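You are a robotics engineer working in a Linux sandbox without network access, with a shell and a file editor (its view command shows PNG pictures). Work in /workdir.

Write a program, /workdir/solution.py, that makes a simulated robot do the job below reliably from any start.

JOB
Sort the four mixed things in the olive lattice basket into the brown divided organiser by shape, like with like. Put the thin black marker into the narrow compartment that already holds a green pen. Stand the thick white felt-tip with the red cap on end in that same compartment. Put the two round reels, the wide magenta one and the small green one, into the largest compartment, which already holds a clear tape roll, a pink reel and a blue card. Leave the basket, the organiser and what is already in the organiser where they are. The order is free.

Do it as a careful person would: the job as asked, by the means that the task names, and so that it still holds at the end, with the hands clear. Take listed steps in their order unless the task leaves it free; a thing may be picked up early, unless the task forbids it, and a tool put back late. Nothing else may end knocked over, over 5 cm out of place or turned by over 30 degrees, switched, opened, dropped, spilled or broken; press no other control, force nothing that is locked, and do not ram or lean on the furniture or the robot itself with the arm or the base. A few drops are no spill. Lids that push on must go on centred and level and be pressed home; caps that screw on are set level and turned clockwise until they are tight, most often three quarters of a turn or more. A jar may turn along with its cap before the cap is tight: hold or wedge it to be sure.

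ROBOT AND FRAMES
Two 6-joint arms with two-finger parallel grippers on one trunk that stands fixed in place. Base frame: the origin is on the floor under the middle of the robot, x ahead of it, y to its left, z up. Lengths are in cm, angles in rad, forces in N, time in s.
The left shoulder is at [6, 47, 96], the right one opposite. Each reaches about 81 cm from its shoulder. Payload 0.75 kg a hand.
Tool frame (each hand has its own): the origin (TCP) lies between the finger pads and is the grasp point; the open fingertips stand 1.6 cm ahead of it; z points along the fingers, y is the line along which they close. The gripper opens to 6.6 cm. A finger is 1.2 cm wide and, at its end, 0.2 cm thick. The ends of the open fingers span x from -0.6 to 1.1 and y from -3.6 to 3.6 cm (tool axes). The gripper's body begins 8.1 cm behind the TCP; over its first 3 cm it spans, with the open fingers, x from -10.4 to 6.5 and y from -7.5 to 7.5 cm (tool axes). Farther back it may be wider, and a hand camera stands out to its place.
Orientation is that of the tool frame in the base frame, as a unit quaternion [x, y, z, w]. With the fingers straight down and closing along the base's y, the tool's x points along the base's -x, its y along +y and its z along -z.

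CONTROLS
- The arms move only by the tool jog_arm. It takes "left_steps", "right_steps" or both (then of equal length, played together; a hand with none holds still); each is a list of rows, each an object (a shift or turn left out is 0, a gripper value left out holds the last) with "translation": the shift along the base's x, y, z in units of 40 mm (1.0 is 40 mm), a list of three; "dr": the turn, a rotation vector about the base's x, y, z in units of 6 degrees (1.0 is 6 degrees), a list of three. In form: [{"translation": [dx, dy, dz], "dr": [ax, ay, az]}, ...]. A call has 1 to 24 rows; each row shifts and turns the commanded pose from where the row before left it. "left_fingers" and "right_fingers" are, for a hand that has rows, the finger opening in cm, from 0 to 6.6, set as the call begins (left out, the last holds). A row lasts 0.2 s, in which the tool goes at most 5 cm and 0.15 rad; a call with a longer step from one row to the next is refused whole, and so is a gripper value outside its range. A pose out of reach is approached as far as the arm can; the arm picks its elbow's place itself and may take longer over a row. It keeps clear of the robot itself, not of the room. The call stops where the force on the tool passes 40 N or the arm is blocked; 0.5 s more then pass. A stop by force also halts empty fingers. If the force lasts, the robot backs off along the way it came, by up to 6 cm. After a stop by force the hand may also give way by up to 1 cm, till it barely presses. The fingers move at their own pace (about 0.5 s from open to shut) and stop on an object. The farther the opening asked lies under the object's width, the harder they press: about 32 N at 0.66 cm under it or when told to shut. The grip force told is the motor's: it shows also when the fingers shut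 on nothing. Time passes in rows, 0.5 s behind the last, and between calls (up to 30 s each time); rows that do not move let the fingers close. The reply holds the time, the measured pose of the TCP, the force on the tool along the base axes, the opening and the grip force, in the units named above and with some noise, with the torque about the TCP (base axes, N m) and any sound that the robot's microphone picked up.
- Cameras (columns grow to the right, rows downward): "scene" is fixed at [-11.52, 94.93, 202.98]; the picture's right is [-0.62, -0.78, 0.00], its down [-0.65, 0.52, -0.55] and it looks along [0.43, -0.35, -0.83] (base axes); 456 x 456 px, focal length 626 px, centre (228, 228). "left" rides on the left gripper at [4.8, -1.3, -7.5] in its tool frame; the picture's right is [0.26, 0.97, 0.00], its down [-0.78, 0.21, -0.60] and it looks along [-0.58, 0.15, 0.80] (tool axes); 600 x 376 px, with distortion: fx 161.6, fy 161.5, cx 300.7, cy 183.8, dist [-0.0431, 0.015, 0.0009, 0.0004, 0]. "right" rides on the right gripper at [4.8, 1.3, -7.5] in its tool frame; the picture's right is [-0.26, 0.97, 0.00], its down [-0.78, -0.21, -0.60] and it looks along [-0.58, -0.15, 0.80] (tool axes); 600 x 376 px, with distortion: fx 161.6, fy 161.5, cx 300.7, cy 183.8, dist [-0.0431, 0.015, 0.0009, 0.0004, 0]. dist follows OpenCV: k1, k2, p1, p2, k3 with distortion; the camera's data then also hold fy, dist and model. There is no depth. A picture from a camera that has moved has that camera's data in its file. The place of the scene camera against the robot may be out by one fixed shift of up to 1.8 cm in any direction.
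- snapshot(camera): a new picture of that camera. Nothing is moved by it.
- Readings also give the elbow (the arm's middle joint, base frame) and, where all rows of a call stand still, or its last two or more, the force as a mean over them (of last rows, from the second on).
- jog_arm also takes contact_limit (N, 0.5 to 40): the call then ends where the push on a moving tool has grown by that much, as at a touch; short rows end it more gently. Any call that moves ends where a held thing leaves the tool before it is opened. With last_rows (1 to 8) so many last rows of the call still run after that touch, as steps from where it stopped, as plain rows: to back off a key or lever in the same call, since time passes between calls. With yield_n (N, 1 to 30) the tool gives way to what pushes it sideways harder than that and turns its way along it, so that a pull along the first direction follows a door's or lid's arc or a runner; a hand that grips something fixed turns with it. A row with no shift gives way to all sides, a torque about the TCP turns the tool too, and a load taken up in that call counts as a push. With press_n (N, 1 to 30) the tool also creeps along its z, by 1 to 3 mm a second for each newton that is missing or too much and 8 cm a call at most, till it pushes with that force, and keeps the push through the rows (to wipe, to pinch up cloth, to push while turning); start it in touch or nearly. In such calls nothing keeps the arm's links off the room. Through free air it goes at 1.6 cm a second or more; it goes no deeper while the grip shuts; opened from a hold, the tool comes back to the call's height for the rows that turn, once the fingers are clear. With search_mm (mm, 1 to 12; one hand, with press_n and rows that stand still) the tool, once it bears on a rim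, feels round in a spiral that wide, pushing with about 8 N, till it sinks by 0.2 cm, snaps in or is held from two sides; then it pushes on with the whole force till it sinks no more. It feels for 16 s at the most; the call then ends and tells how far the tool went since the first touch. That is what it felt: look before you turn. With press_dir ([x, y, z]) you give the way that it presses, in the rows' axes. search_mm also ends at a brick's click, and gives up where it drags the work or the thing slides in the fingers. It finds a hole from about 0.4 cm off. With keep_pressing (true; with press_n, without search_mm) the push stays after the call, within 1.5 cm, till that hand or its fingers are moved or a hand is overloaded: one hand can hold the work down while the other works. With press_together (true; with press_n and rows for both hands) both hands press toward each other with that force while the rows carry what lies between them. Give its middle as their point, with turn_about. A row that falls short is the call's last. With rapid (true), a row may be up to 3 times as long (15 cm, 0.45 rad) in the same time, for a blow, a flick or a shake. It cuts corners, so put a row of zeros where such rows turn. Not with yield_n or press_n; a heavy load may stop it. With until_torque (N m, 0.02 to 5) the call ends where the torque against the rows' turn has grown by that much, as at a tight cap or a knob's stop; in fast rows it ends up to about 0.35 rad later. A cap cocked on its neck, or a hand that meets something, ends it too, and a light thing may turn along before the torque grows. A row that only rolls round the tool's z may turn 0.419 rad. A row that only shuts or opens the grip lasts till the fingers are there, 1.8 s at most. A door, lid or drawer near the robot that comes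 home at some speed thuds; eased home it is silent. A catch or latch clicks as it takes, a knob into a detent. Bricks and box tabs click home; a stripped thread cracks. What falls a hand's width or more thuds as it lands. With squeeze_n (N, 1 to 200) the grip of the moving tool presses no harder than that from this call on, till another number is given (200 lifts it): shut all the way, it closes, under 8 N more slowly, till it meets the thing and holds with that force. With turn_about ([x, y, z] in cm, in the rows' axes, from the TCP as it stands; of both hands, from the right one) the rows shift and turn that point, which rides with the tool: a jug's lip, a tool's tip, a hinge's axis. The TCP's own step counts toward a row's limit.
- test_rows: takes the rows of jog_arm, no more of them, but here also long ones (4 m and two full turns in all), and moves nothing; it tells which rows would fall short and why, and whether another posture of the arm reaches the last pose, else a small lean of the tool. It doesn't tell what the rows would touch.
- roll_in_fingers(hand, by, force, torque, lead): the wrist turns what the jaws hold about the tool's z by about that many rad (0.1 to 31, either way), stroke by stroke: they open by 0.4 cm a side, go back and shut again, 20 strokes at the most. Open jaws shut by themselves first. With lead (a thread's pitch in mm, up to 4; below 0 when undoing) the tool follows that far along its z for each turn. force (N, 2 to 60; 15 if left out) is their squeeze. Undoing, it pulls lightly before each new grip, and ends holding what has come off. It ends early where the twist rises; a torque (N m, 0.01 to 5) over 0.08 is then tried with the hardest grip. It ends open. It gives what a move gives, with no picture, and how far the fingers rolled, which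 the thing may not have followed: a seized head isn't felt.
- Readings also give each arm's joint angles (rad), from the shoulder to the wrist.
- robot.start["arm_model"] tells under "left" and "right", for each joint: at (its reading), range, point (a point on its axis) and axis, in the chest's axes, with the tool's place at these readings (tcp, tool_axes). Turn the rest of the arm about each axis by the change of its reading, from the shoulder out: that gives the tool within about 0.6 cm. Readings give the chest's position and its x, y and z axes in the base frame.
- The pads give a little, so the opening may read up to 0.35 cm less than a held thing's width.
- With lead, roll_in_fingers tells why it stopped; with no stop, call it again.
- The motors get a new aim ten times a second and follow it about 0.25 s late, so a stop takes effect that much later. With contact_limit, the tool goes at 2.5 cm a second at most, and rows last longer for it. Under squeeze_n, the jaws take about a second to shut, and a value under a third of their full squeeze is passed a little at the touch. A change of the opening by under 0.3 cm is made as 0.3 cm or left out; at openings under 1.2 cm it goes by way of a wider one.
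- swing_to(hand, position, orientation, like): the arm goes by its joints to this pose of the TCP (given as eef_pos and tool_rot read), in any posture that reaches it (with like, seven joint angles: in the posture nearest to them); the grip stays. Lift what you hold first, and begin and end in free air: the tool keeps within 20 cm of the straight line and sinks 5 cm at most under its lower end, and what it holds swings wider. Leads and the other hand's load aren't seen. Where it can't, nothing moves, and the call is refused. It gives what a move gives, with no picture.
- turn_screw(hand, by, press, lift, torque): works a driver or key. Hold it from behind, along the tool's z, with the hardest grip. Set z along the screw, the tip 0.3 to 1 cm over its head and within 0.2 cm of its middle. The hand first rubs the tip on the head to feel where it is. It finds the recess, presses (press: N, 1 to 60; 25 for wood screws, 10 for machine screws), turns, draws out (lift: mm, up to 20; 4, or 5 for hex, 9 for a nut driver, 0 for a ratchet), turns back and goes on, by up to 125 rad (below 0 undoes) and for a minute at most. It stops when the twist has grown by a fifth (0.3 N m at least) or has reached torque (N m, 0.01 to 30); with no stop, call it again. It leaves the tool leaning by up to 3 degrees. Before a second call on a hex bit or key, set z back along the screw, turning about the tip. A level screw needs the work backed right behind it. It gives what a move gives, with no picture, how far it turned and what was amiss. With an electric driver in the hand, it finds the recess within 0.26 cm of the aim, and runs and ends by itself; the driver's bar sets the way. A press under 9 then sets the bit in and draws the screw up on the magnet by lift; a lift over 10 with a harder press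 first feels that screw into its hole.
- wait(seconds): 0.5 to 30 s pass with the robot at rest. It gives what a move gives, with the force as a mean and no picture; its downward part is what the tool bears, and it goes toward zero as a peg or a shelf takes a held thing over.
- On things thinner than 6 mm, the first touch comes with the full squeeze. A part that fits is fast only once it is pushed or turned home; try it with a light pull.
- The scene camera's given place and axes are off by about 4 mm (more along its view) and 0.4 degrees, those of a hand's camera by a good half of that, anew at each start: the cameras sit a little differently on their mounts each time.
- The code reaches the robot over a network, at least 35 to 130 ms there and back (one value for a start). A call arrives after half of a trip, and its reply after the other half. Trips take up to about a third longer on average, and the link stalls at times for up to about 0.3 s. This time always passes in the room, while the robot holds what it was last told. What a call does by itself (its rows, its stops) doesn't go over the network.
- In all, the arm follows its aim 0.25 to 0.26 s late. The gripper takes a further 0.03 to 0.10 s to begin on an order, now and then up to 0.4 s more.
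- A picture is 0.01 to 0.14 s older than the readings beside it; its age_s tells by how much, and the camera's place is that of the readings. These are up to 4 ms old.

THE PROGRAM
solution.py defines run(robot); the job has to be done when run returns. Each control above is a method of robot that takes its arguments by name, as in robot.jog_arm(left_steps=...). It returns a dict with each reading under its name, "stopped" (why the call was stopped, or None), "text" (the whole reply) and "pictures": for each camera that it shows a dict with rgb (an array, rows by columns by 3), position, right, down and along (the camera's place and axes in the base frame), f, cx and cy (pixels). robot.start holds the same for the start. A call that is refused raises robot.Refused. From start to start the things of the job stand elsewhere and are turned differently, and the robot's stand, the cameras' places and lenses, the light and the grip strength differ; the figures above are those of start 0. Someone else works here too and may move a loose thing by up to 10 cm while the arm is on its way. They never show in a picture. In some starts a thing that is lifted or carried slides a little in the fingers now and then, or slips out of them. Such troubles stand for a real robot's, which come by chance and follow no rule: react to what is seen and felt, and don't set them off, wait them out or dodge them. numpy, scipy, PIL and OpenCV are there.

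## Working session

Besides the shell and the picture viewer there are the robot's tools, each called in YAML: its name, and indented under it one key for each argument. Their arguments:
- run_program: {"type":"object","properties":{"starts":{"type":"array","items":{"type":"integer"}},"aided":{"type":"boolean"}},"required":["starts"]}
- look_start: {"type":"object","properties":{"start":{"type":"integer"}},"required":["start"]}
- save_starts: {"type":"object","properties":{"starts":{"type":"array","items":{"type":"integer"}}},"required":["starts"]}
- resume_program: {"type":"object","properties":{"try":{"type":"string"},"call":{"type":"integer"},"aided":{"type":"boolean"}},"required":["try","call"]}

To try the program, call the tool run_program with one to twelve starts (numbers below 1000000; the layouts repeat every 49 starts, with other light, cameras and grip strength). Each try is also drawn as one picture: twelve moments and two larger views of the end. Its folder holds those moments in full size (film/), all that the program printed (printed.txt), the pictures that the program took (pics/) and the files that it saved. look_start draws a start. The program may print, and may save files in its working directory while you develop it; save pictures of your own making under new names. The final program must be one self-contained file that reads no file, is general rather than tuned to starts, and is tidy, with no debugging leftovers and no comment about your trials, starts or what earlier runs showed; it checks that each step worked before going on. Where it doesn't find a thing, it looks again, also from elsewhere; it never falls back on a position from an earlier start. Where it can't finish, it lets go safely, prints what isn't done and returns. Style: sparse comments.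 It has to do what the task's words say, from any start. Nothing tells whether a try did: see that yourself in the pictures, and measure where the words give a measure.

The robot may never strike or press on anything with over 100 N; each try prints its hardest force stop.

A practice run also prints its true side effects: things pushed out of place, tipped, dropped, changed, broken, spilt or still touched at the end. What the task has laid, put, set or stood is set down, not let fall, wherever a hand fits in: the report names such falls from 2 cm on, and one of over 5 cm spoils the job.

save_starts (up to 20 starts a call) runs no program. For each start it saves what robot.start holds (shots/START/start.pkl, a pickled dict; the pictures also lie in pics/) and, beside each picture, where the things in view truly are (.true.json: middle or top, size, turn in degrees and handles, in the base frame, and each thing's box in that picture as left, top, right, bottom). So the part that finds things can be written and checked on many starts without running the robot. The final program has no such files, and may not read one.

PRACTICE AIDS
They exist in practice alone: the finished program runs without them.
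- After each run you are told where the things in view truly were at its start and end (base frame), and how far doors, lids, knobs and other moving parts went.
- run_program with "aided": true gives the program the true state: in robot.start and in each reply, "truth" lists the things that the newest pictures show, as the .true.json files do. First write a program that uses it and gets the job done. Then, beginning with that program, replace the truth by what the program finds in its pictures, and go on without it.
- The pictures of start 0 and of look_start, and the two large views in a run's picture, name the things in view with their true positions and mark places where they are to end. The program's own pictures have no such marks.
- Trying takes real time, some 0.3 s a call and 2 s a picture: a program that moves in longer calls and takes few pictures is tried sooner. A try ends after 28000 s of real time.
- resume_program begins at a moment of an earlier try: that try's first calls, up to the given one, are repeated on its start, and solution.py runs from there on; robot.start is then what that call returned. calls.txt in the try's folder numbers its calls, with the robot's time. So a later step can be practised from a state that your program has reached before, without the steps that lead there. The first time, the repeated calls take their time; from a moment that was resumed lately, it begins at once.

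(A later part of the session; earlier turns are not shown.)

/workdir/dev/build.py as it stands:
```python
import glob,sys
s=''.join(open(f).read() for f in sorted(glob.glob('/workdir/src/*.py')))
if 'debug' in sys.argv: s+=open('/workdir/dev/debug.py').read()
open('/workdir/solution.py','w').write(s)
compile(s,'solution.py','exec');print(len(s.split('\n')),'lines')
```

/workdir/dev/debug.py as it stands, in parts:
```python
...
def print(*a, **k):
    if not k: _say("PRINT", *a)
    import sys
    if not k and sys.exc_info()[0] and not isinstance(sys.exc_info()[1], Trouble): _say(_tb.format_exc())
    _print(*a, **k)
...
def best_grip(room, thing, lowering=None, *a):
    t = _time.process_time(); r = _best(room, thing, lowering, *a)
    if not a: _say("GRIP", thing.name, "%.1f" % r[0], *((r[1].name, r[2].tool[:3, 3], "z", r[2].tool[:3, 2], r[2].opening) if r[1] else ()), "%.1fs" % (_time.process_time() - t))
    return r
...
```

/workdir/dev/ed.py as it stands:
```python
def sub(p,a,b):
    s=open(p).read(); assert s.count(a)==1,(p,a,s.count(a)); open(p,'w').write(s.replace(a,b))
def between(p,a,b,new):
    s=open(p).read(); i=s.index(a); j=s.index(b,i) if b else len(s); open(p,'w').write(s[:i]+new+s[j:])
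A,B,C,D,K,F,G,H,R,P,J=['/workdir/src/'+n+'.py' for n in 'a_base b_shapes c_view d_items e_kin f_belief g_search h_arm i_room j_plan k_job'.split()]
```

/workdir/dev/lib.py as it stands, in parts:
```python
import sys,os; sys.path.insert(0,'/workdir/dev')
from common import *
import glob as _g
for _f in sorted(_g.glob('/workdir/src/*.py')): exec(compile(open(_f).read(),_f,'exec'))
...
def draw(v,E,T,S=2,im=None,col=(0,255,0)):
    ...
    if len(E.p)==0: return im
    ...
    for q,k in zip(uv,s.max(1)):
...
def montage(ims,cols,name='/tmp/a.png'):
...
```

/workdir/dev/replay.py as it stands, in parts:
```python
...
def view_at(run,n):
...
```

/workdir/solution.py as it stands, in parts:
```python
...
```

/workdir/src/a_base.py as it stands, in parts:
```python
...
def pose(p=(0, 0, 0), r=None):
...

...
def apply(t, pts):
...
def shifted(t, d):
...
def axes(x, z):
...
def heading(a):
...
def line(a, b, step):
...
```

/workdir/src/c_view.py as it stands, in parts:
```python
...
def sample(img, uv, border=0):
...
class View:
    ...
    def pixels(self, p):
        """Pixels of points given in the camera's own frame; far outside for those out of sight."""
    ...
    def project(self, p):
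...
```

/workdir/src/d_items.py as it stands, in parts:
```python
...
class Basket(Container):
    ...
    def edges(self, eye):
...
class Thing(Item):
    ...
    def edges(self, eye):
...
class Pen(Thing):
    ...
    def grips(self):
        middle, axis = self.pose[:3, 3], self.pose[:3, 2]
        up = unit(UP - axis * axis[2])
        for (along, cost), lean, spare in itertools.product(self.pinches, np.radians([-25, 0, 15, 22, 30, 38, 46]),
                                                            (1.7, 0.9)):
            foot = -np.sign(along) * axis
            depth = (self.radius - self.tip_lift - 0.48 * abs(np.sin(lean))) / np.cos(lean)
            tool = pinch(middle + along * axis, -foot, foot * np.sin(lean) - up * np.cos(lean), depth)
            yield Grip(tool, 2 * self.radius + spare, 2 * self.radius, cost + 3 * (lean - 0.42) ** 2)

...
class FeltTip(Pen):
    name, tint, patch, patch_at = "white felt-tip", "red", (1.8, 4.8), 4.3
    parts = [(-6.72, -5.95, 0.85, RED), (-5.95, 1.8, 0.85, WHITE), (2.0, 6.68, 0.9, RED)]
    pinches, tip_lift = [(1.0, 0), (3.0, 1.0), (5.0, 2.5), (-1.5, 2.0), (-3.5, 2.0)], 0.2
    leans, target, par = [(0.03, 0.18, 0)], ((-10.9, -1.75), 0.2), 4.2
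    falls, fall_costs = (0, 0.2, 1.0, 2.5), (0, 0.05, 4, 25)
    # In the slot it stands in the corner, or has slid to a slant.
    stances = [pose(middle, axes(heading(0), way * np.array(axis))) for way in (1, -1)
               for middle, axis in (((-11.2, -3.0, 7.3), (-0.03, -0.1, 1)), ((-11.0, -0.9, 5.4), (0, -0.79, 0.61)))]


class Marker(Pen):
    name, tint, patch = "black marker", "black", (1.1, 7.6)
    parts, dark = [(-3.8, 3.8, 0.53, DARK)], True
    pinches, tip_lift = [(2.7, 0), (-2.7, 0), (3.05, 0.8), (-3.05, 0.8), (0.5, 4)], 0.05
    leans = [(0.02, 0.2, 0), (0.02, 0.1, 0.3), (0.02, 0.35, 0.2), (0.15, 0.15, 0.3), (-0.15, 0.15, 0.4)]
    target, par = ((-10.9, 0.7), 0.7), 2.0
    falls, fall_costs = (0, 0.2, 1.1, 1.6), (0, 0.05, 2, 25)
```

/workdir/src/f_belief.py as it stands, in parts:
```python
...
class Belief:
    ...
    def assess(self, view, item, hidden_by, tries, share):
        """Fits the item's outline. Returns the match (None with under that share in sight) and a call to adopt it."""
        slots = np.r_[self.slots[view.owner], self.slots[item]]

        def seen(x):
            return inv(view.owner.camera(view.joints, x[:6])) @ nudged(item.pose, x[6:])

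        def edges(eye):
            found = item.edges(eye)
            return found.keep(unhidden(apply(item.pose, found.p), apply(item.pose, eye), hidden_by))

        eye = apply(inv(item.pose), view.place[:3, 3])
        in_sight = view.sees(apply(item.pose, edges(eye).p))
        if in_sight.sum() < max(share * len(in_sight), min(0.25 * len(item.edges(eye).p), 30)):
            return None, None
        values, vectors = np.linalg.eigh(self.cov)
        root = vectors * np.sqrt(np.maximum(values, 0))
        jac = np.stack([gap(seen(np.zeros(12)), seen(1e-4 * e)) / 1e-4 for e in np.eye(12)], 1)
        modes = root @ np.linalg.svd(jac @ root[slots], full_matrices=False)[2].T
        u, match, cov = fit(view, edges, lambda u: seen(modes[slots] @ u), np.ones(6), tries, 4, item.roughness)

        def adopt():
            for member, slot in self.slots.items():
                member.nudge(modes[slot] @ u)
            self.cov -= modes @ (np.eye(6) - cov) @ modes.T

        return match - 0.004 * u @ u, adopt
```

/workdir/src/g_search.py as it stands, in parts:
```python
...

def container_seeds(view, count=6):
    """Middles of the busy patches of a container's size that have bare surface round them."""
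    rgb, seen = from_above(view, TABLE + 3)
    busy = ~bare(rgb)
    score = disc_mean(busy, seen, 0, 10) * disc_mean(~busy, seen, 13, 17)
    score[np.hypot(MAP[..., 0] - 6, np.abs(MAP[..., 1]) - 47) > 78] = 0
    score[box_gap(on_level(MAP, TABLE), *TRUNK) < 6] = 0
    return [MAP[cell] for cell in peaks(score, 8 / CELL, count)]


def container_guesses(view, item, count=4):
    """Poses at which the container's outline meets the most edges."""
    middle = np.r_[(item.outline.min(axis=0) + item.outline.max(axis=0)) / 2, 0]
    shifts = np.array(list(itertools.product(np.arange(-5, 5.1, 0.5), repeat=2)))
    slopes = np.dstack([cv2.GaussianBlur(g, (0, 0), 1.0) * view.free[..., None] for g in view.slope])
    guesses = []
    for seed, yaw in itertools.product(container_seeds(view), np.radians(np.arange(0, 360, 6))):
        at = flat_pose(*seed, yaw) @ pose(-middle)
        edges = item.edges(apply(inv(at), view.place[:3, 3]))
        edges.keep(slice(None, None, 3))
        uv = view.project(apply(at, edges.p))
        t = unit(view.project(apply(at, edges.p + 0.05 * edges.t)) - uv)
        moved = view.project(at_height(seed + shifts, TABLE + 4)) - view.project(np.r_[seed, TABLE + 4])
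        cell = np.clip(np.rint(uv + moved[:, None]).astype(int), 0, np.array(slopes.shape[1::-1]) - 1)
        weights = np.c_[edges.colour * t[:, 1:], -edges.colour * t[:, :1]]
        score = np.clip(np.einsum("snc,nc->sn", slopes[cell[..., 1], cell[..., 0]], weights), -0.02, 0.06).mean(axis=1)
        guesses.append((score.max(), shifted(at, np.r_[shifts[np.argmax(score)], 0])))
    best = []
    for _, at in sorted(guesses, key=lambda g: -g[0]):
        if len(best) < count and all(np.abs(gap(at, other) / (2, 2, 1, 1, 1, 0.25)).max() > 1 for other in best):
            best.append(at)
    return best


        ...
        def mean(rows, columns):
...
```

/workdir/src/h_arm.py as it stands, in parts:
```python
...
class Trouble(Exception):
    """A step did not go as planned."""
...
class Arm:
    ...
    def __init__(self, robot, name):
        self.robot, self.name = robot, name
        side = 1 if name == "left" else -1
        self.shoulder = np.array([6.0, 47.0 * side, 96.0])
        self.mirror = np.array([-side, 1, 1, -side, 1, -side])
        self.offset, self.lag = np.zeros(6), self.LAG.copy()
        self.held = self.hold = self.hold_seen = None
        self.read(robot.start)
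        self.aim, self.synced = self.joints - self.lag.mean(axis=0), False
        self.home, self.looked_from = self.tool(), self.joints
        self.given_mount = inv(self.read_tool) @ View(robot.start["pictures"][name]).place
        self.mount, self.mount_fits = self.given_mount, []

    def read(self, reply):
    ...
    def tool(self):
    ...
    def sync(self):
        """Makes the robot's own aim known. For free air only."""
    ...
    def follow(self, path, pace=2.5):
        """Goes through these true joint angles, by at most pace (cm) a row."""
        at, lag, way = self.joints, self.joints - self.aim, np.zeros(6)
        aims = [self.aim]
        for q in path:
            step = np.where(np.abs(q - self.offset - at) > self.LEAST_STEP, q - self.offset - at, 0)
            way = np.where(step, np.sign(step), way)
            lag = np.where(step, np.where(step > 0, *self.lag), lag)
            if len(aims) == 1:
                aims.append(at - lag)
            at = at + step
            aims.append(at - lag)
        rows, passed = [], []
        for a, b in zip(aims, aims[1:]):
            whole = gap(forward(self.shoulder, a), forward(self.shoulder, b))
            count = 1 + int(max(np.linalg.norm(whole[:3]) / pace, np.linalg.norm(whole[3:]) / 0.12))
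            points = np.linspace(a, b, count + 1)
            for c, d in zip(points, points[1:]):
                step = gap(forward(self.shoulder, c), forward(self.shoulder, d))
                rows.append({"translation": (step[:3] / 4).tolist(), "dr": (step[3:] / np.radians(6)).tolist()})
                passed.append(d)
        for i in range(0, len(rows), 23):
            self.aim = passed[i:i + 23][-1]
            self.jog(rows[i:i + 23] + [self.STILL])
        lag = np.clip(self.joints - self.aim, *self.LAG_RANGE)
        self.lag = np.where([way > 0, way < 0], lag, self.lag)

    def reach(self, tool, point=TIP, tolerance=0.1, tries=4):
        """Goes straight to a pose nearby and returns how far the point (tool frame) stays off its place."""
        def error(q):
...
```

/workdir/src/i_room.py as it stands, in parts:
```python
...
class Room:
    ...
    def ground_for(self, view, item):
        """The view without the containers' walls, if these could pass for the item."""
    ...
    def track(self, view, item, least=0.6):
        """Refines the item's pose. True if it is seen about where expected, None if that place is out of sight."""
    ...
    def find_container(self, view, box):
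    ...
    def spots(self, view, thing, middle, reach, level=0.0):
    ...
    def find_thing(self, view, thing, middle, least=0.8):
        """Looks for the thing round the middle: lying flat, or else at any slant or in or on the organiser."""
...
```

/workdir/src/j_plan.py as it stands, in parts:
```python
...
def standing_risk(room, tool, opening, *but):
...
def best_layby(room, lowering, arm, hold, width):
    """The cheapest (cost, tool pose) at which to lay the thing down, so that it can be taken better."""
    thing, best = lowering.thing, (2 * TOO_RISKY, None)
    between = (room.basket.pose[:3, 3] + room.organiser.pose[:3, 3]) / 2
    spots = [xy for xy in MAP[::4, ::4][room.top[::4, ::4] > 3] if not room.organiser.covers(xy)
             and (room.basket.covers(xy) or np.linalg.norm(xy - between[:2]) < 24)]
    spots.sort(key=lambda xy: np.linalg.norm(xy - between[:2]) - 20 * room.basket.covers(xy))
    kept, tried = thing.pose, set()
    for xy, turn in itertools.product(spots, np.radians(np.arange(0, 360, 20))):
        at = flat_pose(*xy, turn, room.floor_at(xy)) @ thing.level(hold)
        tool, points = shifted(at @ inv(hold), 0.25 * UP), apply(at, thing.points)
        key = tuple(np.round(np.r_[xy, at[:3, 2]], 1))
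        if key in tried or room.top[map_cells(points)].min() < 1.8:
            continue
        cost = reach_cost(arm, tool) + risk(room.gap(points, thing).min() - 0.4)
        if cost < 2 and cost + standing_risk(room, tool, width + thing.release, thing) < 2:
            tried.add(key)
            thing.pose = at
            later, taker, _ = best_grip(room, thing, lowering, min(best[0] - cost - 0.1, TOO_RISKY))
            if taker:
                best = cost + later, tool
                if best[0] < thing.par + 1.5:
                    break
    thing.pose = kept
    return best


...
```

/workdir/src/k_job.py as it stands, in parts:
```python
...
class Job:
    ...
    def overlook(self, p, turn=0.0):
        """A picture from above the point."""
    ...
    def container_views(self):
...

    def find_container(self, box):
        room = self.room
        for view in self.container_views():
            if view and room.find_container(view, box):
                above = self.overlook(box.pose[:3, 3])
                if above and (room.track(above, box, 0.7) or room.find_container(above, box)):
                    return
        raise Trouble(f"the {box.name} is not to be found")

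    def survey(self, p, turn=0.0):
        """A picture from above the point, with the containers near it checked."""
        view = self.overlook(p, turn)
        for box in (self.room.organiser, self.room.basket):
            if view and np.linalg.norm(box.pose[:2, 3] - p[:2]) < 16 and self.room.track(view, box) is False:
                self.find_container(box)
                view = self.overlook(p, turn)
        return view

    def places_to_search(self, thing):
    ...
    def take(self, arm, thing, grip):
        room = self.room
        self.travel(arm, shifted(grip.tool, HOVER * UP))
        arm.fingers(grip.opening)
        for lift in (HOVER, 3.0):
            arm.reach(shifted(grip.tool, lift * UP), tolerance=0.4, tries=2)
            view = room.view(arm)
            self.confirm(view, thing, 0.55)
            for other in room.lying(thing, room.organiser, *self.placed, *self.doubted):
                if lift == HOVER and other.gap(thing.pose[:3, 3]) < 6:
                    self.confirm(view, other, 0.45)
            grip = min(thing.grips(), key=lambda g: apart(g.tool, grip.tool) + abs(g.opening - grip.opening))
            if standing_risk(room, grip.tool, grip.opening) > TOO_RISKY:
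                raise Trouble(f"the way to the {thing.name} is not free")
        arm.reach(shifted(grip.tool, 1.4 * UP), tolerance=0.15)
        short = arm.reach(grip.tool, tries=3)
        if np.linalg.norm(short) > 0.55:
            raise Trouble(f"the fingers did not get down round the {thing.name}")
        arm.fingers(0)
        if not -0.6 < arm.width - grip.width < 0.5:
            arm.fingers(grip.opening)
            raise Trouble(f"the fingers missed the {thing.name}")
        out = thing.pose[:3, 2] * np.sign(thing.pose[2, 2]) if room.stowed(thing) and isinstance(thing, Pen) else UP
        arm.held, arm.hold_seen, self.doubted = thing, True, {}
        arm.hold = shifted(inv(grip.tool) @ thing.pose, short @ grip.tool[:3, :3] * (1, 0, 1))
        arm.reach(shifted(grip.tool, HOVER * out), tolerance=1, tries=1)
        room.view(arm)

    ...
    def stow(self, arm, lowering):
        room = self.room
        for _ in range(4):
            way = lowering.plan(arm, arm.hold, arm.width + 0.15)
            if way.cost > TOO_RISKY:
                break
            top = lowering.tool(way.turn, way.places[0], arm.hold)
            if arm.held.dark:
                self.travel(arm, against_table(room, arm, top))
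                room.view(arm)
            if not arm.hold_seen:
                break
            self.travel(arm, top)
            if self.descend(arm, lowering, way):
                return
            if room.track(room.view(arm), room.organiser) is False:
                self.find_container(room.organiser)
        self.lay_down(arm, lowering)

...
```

```bash
cd /workdir && cat > /tmp/e1.py <<'E'
exec(open('/workdir/dev/ed.py').read())
sub(H,'''        self.home, self.looked_from = self.tool(), self.joints
''','''        self.home, self.looked_from = pose((28, 52 * side, 109), axes(heading(np.pi), -UP)), self.joints
''')
sub(H,'''            self.jog(rows[i:i + 23] + [self.STILL])
''','''            self.jog(rows[i:i + 23] + [self.STILL])
            if np.abs(self.joints - self.aim).max() > 0.15:
                self.aim, self.synced = self.joints - self.lag.mean(axis=0), False
                self.sync()
                raise Trouble("the arm fell short")
''')
sub(J,'''        view = self.overlook(p, turn)
        for box in (self.room.organiser, self.room.basket):
            if view and np.linalg.norm(box.pose[:2, 3] - p[:2]) < 16 and self.room.track(view, box) is False:
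                self.find_container(box)
                view = self.overlook(p, turn)
        return view
''','''        room, view = self.room, self.overlook(p, turn)
        for box in (room.organiser, room.basket):
            if view and np.linalg.norm(box.pose[:2, 3] - p[:2]) < 16 and room.track(view, box) is False:
                self.find_container(box, view)
                view = self.overlook(p, turn)
        return view
''')
sub(J,'''    def find_container(self, box):
        room = self.room
        for view in self.container_views():
''','''    def find_container(self, box, *at_hand):
        room = self.room
        for view in itertools.chain(at_hand, self.container_views()):
''')
sub(J,'''            if room.track(room.view(arm), room.organiser) is False:
                self.find_container(room.organiser)
''','''            view = room.view(arm)
            if room.track(view, room.organiser) is False:
                self.find_container(room.organiser, view)
''')
sub(J,'if not -0.6 < arm.width - grip.width < 0.5:','if not -0.45 < arm.width - grip.width < 0.5:')
sub(G,'''def container_seeds(view, count=6):
    """Middles of the busy patches of a container's size that have bare surface round them."""
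''','''def container_seeds(view, count=6):
    """Middles of the busy patches of a container's size that have bare surface round them."""
''')
sub(G,'''    """Poses at which the container's outline meets the most edges."""
''','''    """Poses at which the container's outline meets the most edges; near its last place, if it had one."""
''')
sub(G,'''    guesses = []
    for seed, yaw in itertools.product(container_seeds(view), np.radians(np.arange(0, 360, 6))):
''','''    around = np.array(list(itertools.product((-10, 0, 10), repeat=2)))
    seeds = container_seeds(view) if item.pose is None else apply(item.pose, middle)[:2] + around
    guesses = []
    for seed, yaw in itertools.product(seeds, np.radians(np.arange(0, 360, 6))):
''')
sub(D,'''                                                            (1.7, 0.9)):''','''                                                            (1.3, 0.9)):''')
sub(D,'(-3.5, 2.0)], 0.2','(-3.5, 2.0)], 0.45')
sub(D,'(0.5, 4)], 0.05','(0.5, 4)], 0.12')
sub(P,'''            later, taker, _ = best_grip(room, thing, lowering, min(best[0] - cost - 0.1, TOO_RISKY))
            if taker:
                best = cost + later, tool
''','''            later, taker, grip = best_grip(room, thing, lowering, min(best[0] - cost - 0.1, TOO_RISKY))
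            if taker:
                rolled = [shifted(grip.tool, 0.8 * heading(a)) for a in np.arange(4) * np.pi / 2]
                later += min(max(standing_risk(room, t, grip.opening, thing) for t in rolled), 2)
                best = min(best, (cost + later, tool), key=first)
''')
E
python /tmp/e1.py && python dev/build.py debug && cat dev/t_plan.py && grep -h "fingers 0.00" runs/01[89]*/debug.txt | awk '{print $NF}' | sort -n | uniq -c | tr '\n' ';'
```

```text
2008 lines
exec(open('/workdir/dev/lib.py').read())
import time
np.set_printoptions(precision=2,suppress=True,linewidth=170)
NAMES={'magenta reel':'magenta ribbon reel','green reel':'green thread reel','white felt-tip':'marker pen','black marker':'black marker'}
class Fake:
    class Refused(Exception): pass
    def __init__(s,st): s.start=st
    def snapshot(s,camera): return s.start
_O=Organiser();Organiser.__init__=lambda s:s.__dict__.update(_O.__dict__)
def setup(s):
    st=load(s);T=truth(s);room=Room(Fake(st));v=room.view(room.scene)
    pen=T['marker pen'];room.basket.pose=flat_pose(*pen['centre'][:2],np.radians(pen['yaw']))@pose((0,-2,0));o=org(T)
    if o: room.organiser.pose=flat_pose(*o[0],o[1])
    else: room.find_container(v,room.organiser)
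    room.map_table(v)
    for t in room.things:
        x=T[NAMES[t.name]];t.pose=pose(x['centre']) if isinstance(t,Reel) else pose(x['centre'],axes(UP,heading(np.radians(x['yaw']))))
    return room,v
def describe(room,t,arm,g,L):
    hold=inv(g.tool)@t.pose;D=L.plan(arm,hold,g.width)
    pts=np.r_[apply(hold,t.points),finger_points(round(g.width+t.release,1))]
    cl=min(room.gap(apply(L.tool(D.turn,p,hold),pts),t,*([room.things[0]] if t is room.things[1] else [])).min() for p in D.places)
    end=L.tool(D.turn,D.places[-1],hold);bc=room.gap(apply(end,BODY_POINTS),t).min()
    drop=D.places[-1][2]-L.support-t.rest
    pc=room.gap(apply(g.tool,BODY_POINTS)).min()
    def parts(P):
        q=np.concatenate([apply(pose(p,D.turn)@pose(-t.lead(hold)),P) for p in D.places])
        return '%.2f/%.2f/%.2f'%(ribbon_gap(q).min(),contents_gap(q).min(),walls_gap(q).min())
    cl='own %s fing %s'%(parts(apply(hold,t.points)),parts(finger_points(round(g.width+t.release,1))))
    return D,end@hold,'%s pick %.1f lean %2.0f body %.1f | pl %.1f tilt %2.0f %s body %.1f drop %.1f q3 %.2f %.2f'%(arm.name[0],g.cost+reach_cost(arm,g.tool)+standing_risk(room,g.tool,g.opening),np.degrees(np.arccos(-g.tool[2,2])),pc,D.cost,np.degrees(np.arccos(-end[2,2])),cl,bc,drop,arm.solve(g.tool)[2],min(arm.solve(L.tool(D.turn,p,hold))[2] for p in D.places))
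if __name__=='__main__':
  for s in map(int,sys.argv[1:]):
    room,v=setup(s)
    for t in room.things:
        t0=time.time();L=Lowering(room,t);c,arm,g=best_grip(room,t,L)
        if c>t.par+2.5:
            c1,a1,g1=best_grip(room,t);h=inv(g1.tool)@t.pose
            c2,tl=best_layby(room,L,a1,h,g1.width)
            print(s,t.tint[:3],'direct %.1f relay %s %.1f+%.1f'%(c,a1.name,c1,c2),None if tl is None else ((tl@h)[:3,3],(tl@h)[:3,2]),'%.0fs'%(time.time()-t0))
            if c1+c2+2<c: t.pose=shifted(tl@h,-.25*UP);c,arm,g=best_grip(room,t,L)
        dt=time.time()-t0
        if arm is None: print(s,t.tint[:3],'NONE %.0fs'%dt);t.pose=None;continue
        D,fin,txt=describe(room,t,arm,g,L)
        print(s,t.tint[:3],txt,D.places[-1][:2],'%.0fs'%dt,flush=True)
        O=room.organiser.pose
        t.pose=[O@pose((*D.places[-1][:2],1.4)),O@pose((*D.places[-1][:2],3.2)),O@pose((-10.9,-1.75,.75),axes([1,0,0.],[-.05,-.22,1]))@pose(6.7*UP),fin][room.things.index(t)]
      1 0.30;      3 0.33;      1 0.36;      1 0.48;      1 0.93;      4 0.94;      4 0.95;      6 0.96;      5 0.97;      4 0.98;      1 0.99;      1 1.54;      1 1.55;      7 1.56;      4 1.57;      2 1.58;      1 1.84;      2 1.85;      3 1.86;      2 1.87;      2 1.88;      1 1.89;      1 1.90;      2 1.91;      1 1.93;      1 1.98;      1 2.00;      1 2.01;      1 2.04;      1 2.35;      1 2.67;      1 2.99;      4 3.00;      4 3.01;      2 3.02;      2 3.03;      3 3.04;      4 3.07;      4 3.08;      1 3.09;      2 3.10;
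```

```bash
cd /workdir && grep -H -B6 -A3 -E "fingers 0.00 -> 2.(35|67)" runs/01[89]*/debug.txt | cut -c1-220; timeout 550 python dev/t_plan.py 2 20 0 7 2>&1 | cut -c1-220
```

```text
runs/019_start77/debug.txt-  136 c57    track white felt-tip True [0.95] [46.72 15.   77.19] err [ 0.22 -0.8  -0.01] tilt 0.0/18 off [ 0.84  0.93 -1.53 -1.77  1.91  0.06] 0.1s
runs/019_start77/debug.txt-  138 c58    reach z 81.6 left [ 0.08 -0.06 -0.19] rot 1.4 n 1 lag [ 0  0  0  2  5 -5] F 8 q3 1.54
runs/019_start77/debug.txt-  138 c59 VIEW 15 left [42.91 17.01 81.77]
runs/019_start77/debug.txt-  138 c59    track magenta reel True [0.7, 0.74] [43.21 18.85 77.11] err [ 0.21 -0.85 -1.09] tilt 0.0/24 off [ 0.75  0.95 -1.6  -1.74  1.9  -0.04] 0.2s
runs/019_start77/debug.txt-  142 c62    reach z 80.0 left [ 0.   -0.    0.12] rot 0.4 n 3 lag [-2  6 13 -1 -1  2] F 18 q3 1.54
runs/019_start77/debug.txt-  146 c65    reach z 78.6 left [-0.19  0.16 -0.13] rot 0.2 n 3 lag [-2  8  8 -1  0  1] F 19 q3 1.54
runs/019_start77/debug.txt:  148 c66    fingers 0.00 -> 2.35
runs/019_start77/debug.txt-  150 c67    reach z 85.6 left [ 0.03 -0.15  0.24] rot 0.0 n 1 lag [ 0 47 16 -1 -9  6] F 11 q3 1.51
runs/019_start77/debug.txt-  150 c68 VIEW 16 left [42.98 17.12 85.34]
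runs/019_start77/debug.txt-  150 c68    held True 0.27 ['0.45/0.14', '0.79/0.47'] was [0.55 1.9  1.63] [ 0. -0. -1.] now [0.55 1.9  1.63] [ 0. -0. -1.] w 2.35 err [-0.06 -0.71 -0.99] tilt 0.1/22
--
runs/019_start82/debug.txt- 1268 c542    track magenta reel True [0.9, 0.94] [30.13 14.16 76.8 ] err [-1.37  4.46  0.  ] tilt 0.0/0 off [ 0.87 -3.15  5.53  5.49  2.84  0.75] 0.2s
runs/019_start82/debug.txt- 1270 c543    reach z 81.3 left [ 0.17 -0.05 -0.01] rot 0.4 n 1 lag [ 1  4 -2  4  4 -2] F 7 q3 1.73
runs/019_start82/debug.txt- 1270 c544 VIEW 111 left [31.78 14.94 81.28]
runs/019_start82/debug.txt- 1270 c544    track magenta reel True [0.87, 0.88] [30.22 14.11 76.8 ] err [-1.28  4.41 -0.  ] tilt 0.0/0 off [ 0.74 -3.32  5.85  5.66  2.62  0.55] 0.2s
runs/019_start82/debug.txt- 1276 c548    reach z 79.7 left [0.08 0.02 0.01] rot 0.6 n 4 lag [-4  9 11  4  0 -7] F 16 q3 1.72
runs/019_start82/debug.txt- 1278 c550    reach z 78.3 left [-0.07  0.05 -0.04] rot 0.3 n 2 lag [-2  5 -4  0 -7  9] F 7 q3 1.73
runs/019_start82/debug.txt: 1284 c551    fingers 0.00 -> 2.67
runs/019_start82/debug.txt- 1286 c552    fingers 3.05 -> 3.10
runs/019_start82/debug.txt- 1286 c552 take TROUBLE the fingers missed the magenta reel
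runs/019_start82/debug.txt- 1286 c552 PRINT Note: the fingers missed the magenta reel.
2 mag direct 11.3 relay left 1.3+5.2 (array([35.  ,  3.  , 77.05]), array([0., 0., 1.])) 13s
2 mag r pick 1.8 lean  0 body 1.5 | pl 3.8 tilt 23 own 0.39/0.25/0.59 fing 0.70/0.42/0.36 body 1.1 drop 1.7 q3 0.98 1.27 [-1.6  -0.55] 14s
2 gre direct 11.8 relay left 0.5+2.3 (array([33.  ,  3.  , 77.25]), array([ 0., -0.,  1.])) 18s
2 gre r pick 0.7 lean 14 body 2.0 | pl 0.8 tilt 11 own 0.81/1.55/1.41 fing 0.71/0.49/0.53 body 2.8 drop 1.5 q3 0.99 1.07 [-1.75 -1.15] 18s
2 red direct 25.0 relay left 0.8+4.6 (array([31.  ,  9.  , 77.15]), array([-0.17, -0.98,  0.  ])) 8s
2 red r pick 0.1 lean 22 body 1.7 | pl 4.0 tilt 61 own 1.06/0.16/0.17 fing 2.65/1.57/1.11 body 4.2 drop 0.2 q3 1.21 1.86 [-10.8   -1.75] 8s
2 bla direct 25.0 relay left 1.0+3.1 (array([39.  ,  5.  , 76.78]), array([0.94, 0.34, 0.  ])) 38s
2 bla r pick 0.6 lean 46 body 1.3 | pl 0.4 tilt 36 own 1.16/0.53/0.51 fing 1.39/1.33/0.56 body 2.2 drop 0.1 q3 1.47 1.13 [-10.8   0.8] 38s
20 mag direct 10.1 relay left 1.2+3.8 (array([39.  , -1.  , 77.05]), array([0., 0., 1.])) 19s
20 mag r pick 1.2 lean 14 body 1.6 | pl 2.5 tilt 11 own 0.37/0.28/0.49 fing 0.62/0.46/0.76 body 3.3 drop 1.6 q3 1.30 1.38 [-1.75 -0.7 ] 20s
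20 gre direct 25.0 relay left 0.1+1.2 (array([39.  ,  3.  , 77.25]), array([0., 0., 1.])) 15s
20 gre r pick 0.6 lean 14 body 2.5 | pl 0.4 tilt 11 own 1.00/2.16/1.60 fing 0.92/0.62/0.85 body 3.1 drop 1.3 q3 1.05 1.19 [-1.9 -0.7] 15s
20 red direct 6.8 relay left 0.8+5.5 (array([43.  , 13.  , 77.45]), array([0.94, 0.34, 0.  ])) 2s
20 red l pick 2.7 lean 30 body 1.9 | pl 4.0 tilt 66 own 1.05/0.16/0.17 fing 4.85/0.88/1.59 body 1.6 drop 0.2 q3 1.63 1.13 [-10.8   -1.75] 2s
20 bla direct 10.5 relay left 1.0+1.5 (array([41.  ,  1.  , 76.78]), array([1., 0., 0.])) 41s
20 bla r pick 0.5 lean 46 body 3.4 | pl 0.4 tilt 36 own 1.16/0.53/0.51 fing 1.39/1.33/0.56 body 2.2 drop 0.1 q3 1.33 1.41 [-10.8   0.8] 41s
0 mag l pick 1.2 lean  0 body 5.1 | pl 3.0 tilt 23 own 0.48/0.29/0.58 fing 0.70/0.43/0.36 body 1.1 drop 1.7 q3 1.75 1.16 [-1.6  -0.55] 8s
0 gre l pick 0.3 lean 14 body 3.5 | pl 0.7 tilt 23 own 1.39/1.18/1.68 fing 0.77/0.57/0.41 body 2.3 drop 1.4 q3 1.86 1.07 [-1.   -0.85] 3s
0 red l pick 0.1 lean 22 body 2.3 | pl 4.1 tilt 63 own 1.04/0.21/0.18 fing 3.12/1.76/1.08 body 4.7 drop 0.2 q3 1.52 1.94 [-10.8   -1.75] 2s
0 bla l pick 0.2 lean 22 body 2.6 | pl 1.2 tilt 57 own 0.78/0.46/0.40 fing 0.82/1.45/0.28 body 4.3 drop 0.1 q3 1.48 1.80 [-10.95   0.8 ] 1s
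7 mag r pick 1.3 lean  0 body 5.1 | pl 2.2 tilt 11 own 0.45/0.28/0.41 fing 0.64/0.45/0.78 body 3.5 drop 1.6 q3 1.31 1.56 [-1.6  -0.55] 13s
7 gre r pick 0.3 lean 14 body 4.7 | pl 0.4 tilt 11 own 1.34/1.28/2.40 fing 0.84/0.57/0.59 body 4.0 drop 1.1 q3 1.31 1.52 [-1.9   0.05] 3s
7 red r pick 0.1 lean 22 body 2.3 | pl 4.0 tilt 61 own 1.06/0.16/0.17 fing 2.65/1.57/1.11 body 4.2 drop 0.2 q3 1.15 1.57 [-10.8   -1.75] 1s
7 bla r pick 0.7 lean 22 body 2.6 | pl 1.2 tilt 56 own 0.88/0.38/0.41 fing 0.71/1.67/0.38 body 3.2 drop 0.1 q3 0.95 1.58 [-10.95   0.5 ] 1s
```

```bash
cd /workdir && cat > /tmp/t1.py <<'E'
exec(open('/workdir/dev/replay.py').read())
for d in sorted(glob.glob('/workdir/runs/01[89]*')):
    run=d.split('/')[-1]
    L=open(d+'/debug.txt').read().split('\n')
    i=next((k for k,l in enumerate(L) if 'find_thing black marker' in l),None)
    if i is None: continue
    n=int([l for l in L[:i] if ' VIEW ' in l][-1].split()[3])
    job,view,log=view_at(run,n); r=job.room
    r.track(view,r.basket)
    m=r.things[3]; m.pose=None
    t=time.time(); ok=r.find_thing(view,m,r.basket.pose[:3,3],0.85)
    print(run,n,ok,m.pose[:3,3] if ok else None,'%.1fs'%(time.time()-t),L[i][10:130])
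for n in (61,62):
    job,view,log=view_at('019_start74',n); r=job.room
    m=r.things[3]; p=m.pose[:3,3] if m.pose is not None else r.organiser.pose[:3,3]; m.pose=None
    for c in (p,r.basket.pose[:3,3]):
        m.pose=None; ok=r.find_thing(view,m,c,0.7); print(n,c,ok,m.pose[:3,3] if ok else None)
    print(log[:6])
E
python /tmp/t1.py
```

```text
018_start11 4 True [ 67.44 -52.62  76.83] 0.2s   find_thing black marker True ['c0.51/0.42/0.33/0.30', 0.89, 0.56, 0.72, 0.55] [ 67.52 -52.47  76.83] err [-0.38  1.23 
018_start12 4 True [ 67.98 -53.83  76.83] 0.3s   find_thing black marker True ['c0.53/0.41/0.32/0.31', 0.95, 0.56, 0.59, 0.6] [ 67.98 -53.88  76.83] err [ 0.08 -0.18  
018_start13 4 False None 0.9s   find_thing black marker False ['c0.48/0.34/0.33/0.31', 0.77, 0.46, 0.59, 0.59, 'c0.50/0.44/0.39/0.37', 0.77, 0.46] Non
018_start14 4 True [ 67.55 -54.29  76.83] 0.3s   find_thing black marker True ['c0.47/0.39/0.34/0.34', 0.91, 0.6, 0.55, 0.63] [ 67.57 -54.18  76.83] err [-0.33 -0.48  
018_start4 4 True [46.51 74.01 76.83] 0.3s   find_thing black marker True ['c0.57/0.32/0.30/0.30', 1.0, 0.54, 0.64, 0.71] [46.51 74.05 76.83] err [-0.19 -0.95  0.0
018_start5 4 True [46.9  74.78 76.83] 0.2s   find_thing black marker True ['c0.57/0.36/0.33/0.32', 0.95, 0.57, 0.79, None] [46.89 74.83 76.83] err [ 0.19 -0.17  0.
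018_start6 4 True [ 67.93 -60.34  76.83] 0.3s   find_thing black marker True ['c0.52/0.37/0.32/0.31', 0.86, 0.45, 0.62, 0.62] [ 67.86 -60.27  76.83] err [-0.04  0.53 
018_start9 4 True [46.88 74.81 76.83] 0.2s   find_thing black marker True ['c0.64/0.36/0.33/0.33', 0.97, 0.58, 0.56, None] [46.87 74.94 76.83] err [ 0.17 -0.06  0.
019_start52 6 True [47.56 10.97 76.83] 0.3s    find_thing black marker True ['c0.58/0.30/0.29/0.28', 1.0, 0.59, 0.82, 0.9] [47.46 10.99 76.83] err [1.46 0.99 0.03] 
019_start57 4 True [46.18 15.5  76.83] 0.4s    find_thing black marker True ['c0.57/0.29/0.29/0.27', 0.99, 0.32, 0.66, 0.75] [46.17 15.4  76.83] err [0.17 0.4  0.03
019_start69 4 True [50.85 14.62 76.83] 0.2s    find_thing black marker True ['c0.60/0.38/0.32/0.31', 0.99, None, None, 0.88] [50.85 14.54 76.83] err [-0.15 -0.46  0
019_start70 4 True [ 60.43 -60.88  76.83] 0.3s   find_thing black marker True ['c0.51/0.31/0.31/0.30', 0.87, 0.68, 0.54, 0.66] [ 60.43 -60.74  76.83] err [-0.37  0.06 
019_start72 4 True [60.66 60.24 76.83] 0.3s   find_thing black marker True ['c0.59/0.34/0.31/0.29', 0.97, None, 0.53, 0.83] [60.67 60.28 76.83] err [-0.13 -0.52  0.
019_start74 4 True [51.75  9.63 76.83] 0.2s    find_thing black marker True ['c0.62/0.35/0.28/0.28', 1.0, None, 0.53, None] [51.69  9.66 76.83] err [ 0.69 -0.34  0.
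019_start77 4 True [50.73 14.73 76.83] 0.3s    find_thing black marker True ['c0.55/0.30/0.28/0.26', 0.98, 0.22, 0.55, None] [50.7  14.76 76.83] err [-0.3  -0.24  0
019_start82 4 True [44.94 15.15 76.83] 0.3s    find_thing black marker True ['c0.59/0.43/0.31/0.31', 1.0, 0.76, 0.42, None] [45.1  15.31 76.83] err [-0.9   0.31  0.
61 [ 48.45 -12.97  80.53] False None
61 [45.26  9.78 76.06] True [48.96  1.2  76.53]
['  628 c355 VIEW 61 right [ 42.5  -13.22  94.96]', '  628 c355    track organiser True [0.97] [ 37.7  -13.59  75.99]  off [-0.83 -0.8   0.31  1.96 -1.32 -0.67] 0.2s', '  628 c355    find_settled magenta reel True [1.0, 0.99] [ 38.78 -12.96  77.38] err [ 0.48  0.04 -0.32] tilt 0.4/7 off [-0.82 -0.79  0.31  1.94 -1.33 -0.65] 0.4s', '  628 c355    find_settled green reel True [0.93, 0.94] [ 39.12 -13.16  79.18] err [ 0.62  0.04 -0.32] tilt 0.5/7 off [-0.81 -0.78  0.3   1.93 -1.33 -0.64] 0.4s', '  628 c355    find_settled white felt-tip True [0.61] [48.89 -9.77 82.92] err [ 0.69  0.13 -0.48] tilt 79.6/95 off [-0.81 -0.8   0.33  1.93 -1.34 -0.63] 0.2s', "  628 c355    find_thing black marker True ['c0.26/0.24/0.21/0.19', 0.86, 0.28, 0.64, 0.4] [49.58  2.19 76.83] err [ 1.68 14.99 -3.57] tilt 0.0/67 off [-0.84 -0.81  0.34  1.92 -1.37 -0.51] 0.3s"]
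62 [49.58  2.19 76.83] False None
62 [45.28  9.77 76.06] True [51.15 17.3  76.83]
['  636 c358 VIEW 62 left [45.19  6.31 95.42]', '  636 c358    track basket True [0.99] [45.3   9.74 76.06]  off [-0.05  0.57 -0.55  0.24 -1.14  4.48] 0.1s', '  636 c358    track black marker False [0.57, 0.7] [49.58  2.19 76.83] err [ 1.68 14.99 -3.57] tilt 0.0/67 off [-0.05  0.57 -0.55  0.24 -1.14  4.48] 0.2s', "  636 c358    find_thing black marker True ['c0.38/0.30/0.24/0.23', 0.88, 0.6, 0.73, 0.67] [46.7  17.3  76.83] err [-1.2  30.1  -3.57] tilt 0.0/67 off [-0.06  0.6  -0.58  0.23 -1.18  4.47] 0.3s", '  636 c358 GRIP black marker 25.0 1.6s', '  636 c358 GRIP black marker 0.1 left [43.84 16.91 78.13] z [ 0.37  0.05 -0.93] 2.76 0.0s']
```

```bash
cd /workdir && cat > /tmp/t1.py <<'E'
exec(open('/workdir/dev/replay.py').read())
ims=[]
for run,n in (('019_start74',61),('019_start74',62),('018_start13',4),('018_start6',4)):
    job,view,log=view_at(run,n); r=job.room
    r.track(view,r.basket)
    m=r.things[3]; m.pose=None
    ok=r.find_thing(view,m,r.basket.pose[:3,3],0.7)
    g=r.ground_for(view,m)
    print(run,n,ok,m.pose[:3,3] if ok else None,r.assess(view,m,1)[0] if ok else None,[round(float(s[0]),2) for s in r.spots(view,m,r.basket.pose[:3,3],16)])
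    im=cv2.resize((view.rgb*(0.6+0.4*g.free[...,None]))[:,:,::-1].astype(np.uint8),None,fx=3,fy=3,interpolation=cv2.INTER_CUBIC)
    if ok:
        X=inv(view.place)@m.pose; draw(g,m.edges(inv(X)[:3,3]),X,3,im)
    c=np.int32(view.project(r.basket.pose[:3,3])*3); c=np.clip(c,(330,260),(1470,860))
    ims.append(im[c[1]-260:c[1]+260,c[0]-330:c[0]+330])
montage(ims,2)
E
python /tmp/t1.py
```

```text
019_start74 61 True [48.79  1.82 76.53] None [0.08]
019_start74 62 True [51.48 17.21 76.83] 0.7965930282402541 [0.4, 0.28, 0.23, 0.14]
018_start13 4 True [ 67.82 -52.82  76.83] 0.7727923550938833 [0.48, 0.34, 0.33, 0.32]
018_start6 4 True [ 67.93 -60.34  76.83] 0.8660555166303248 [0.51, 0.38, 0.32, 0.32]
```

View /tmp/a.png

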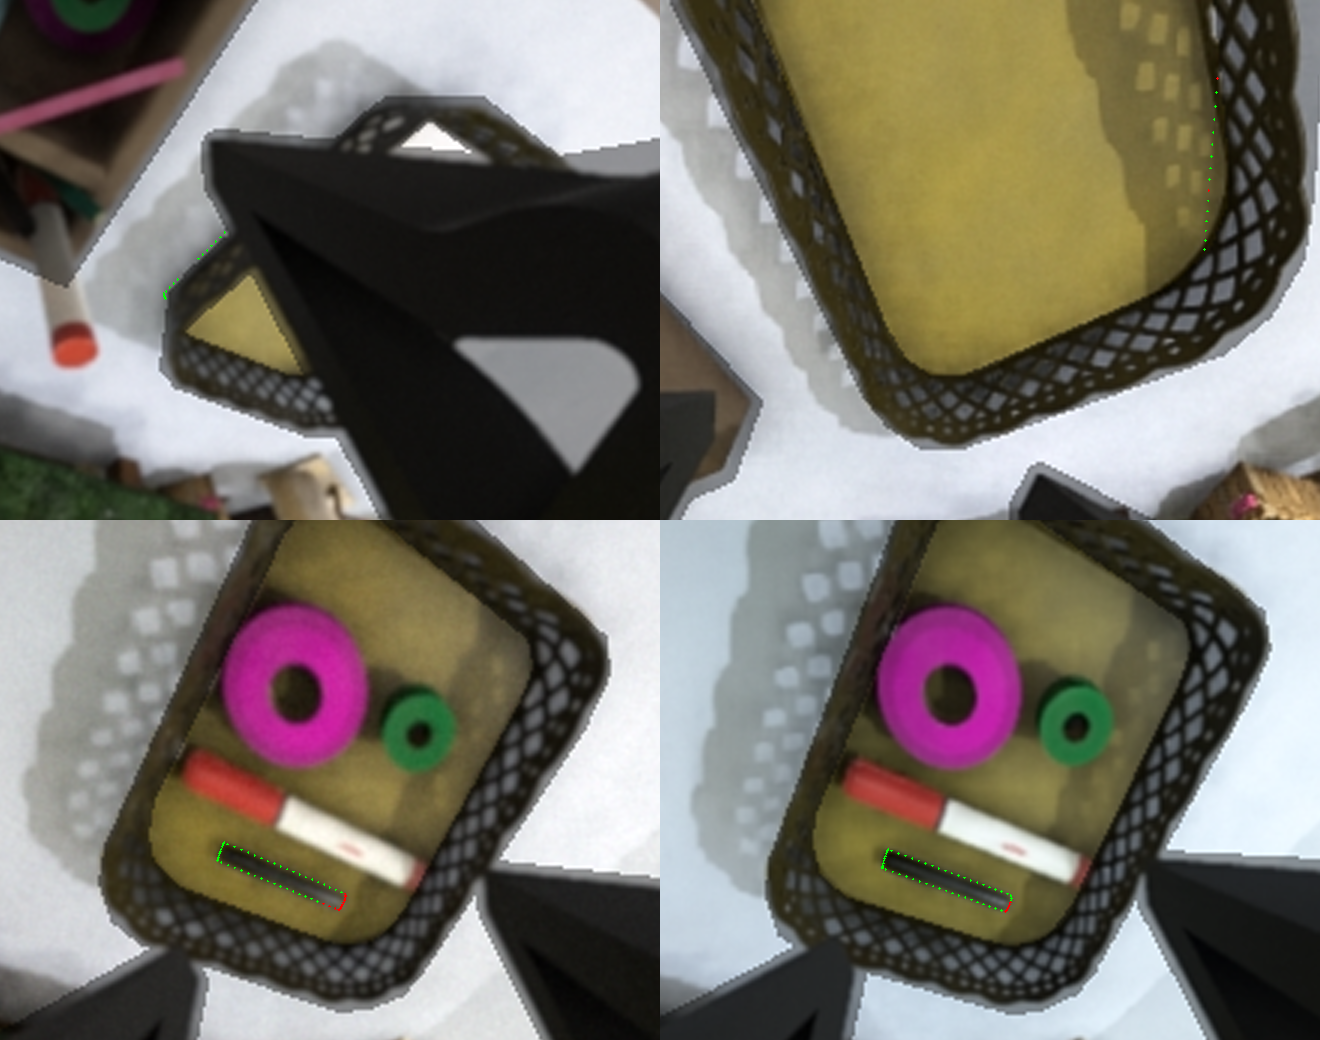

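```bash
cd /workdir && cat > /tmp/e1.py <<'E'
exec(open('/workdir/dev/ed.py').read())
sub(F,'''item.roughness)

        def adopt():''','''item.roughness)
        if item.dark and share:
            # One side of it alone looks like any dark border.
            body = view.pixels(apply(seen(modes[slots] @ u), line(*item.ends, 0.5)))
            if np.mean(sample(view.free, body) > 0.99) < 0.6:
                return None, None

        def adopt():''')
E
python /tmp/e1.py; python /tmp/t1.py; python dev/build.py debug
```

```text
019_start74 61 False None None [0.09, 0.08]
019_start74 62 False None None [0.41, 0.26, 0.22, 0.1]
018_start13 4 True [ 67.82 -52.82  76.83] 0.7727923550938833 [0.48, 0.34, 0.33, 0.32]
018_start6 4 True [ 67.93 -60.34  76.83] 0.8660555166303248 [0.51, 0.38, 0.32, 0.32]
2013 lines
```

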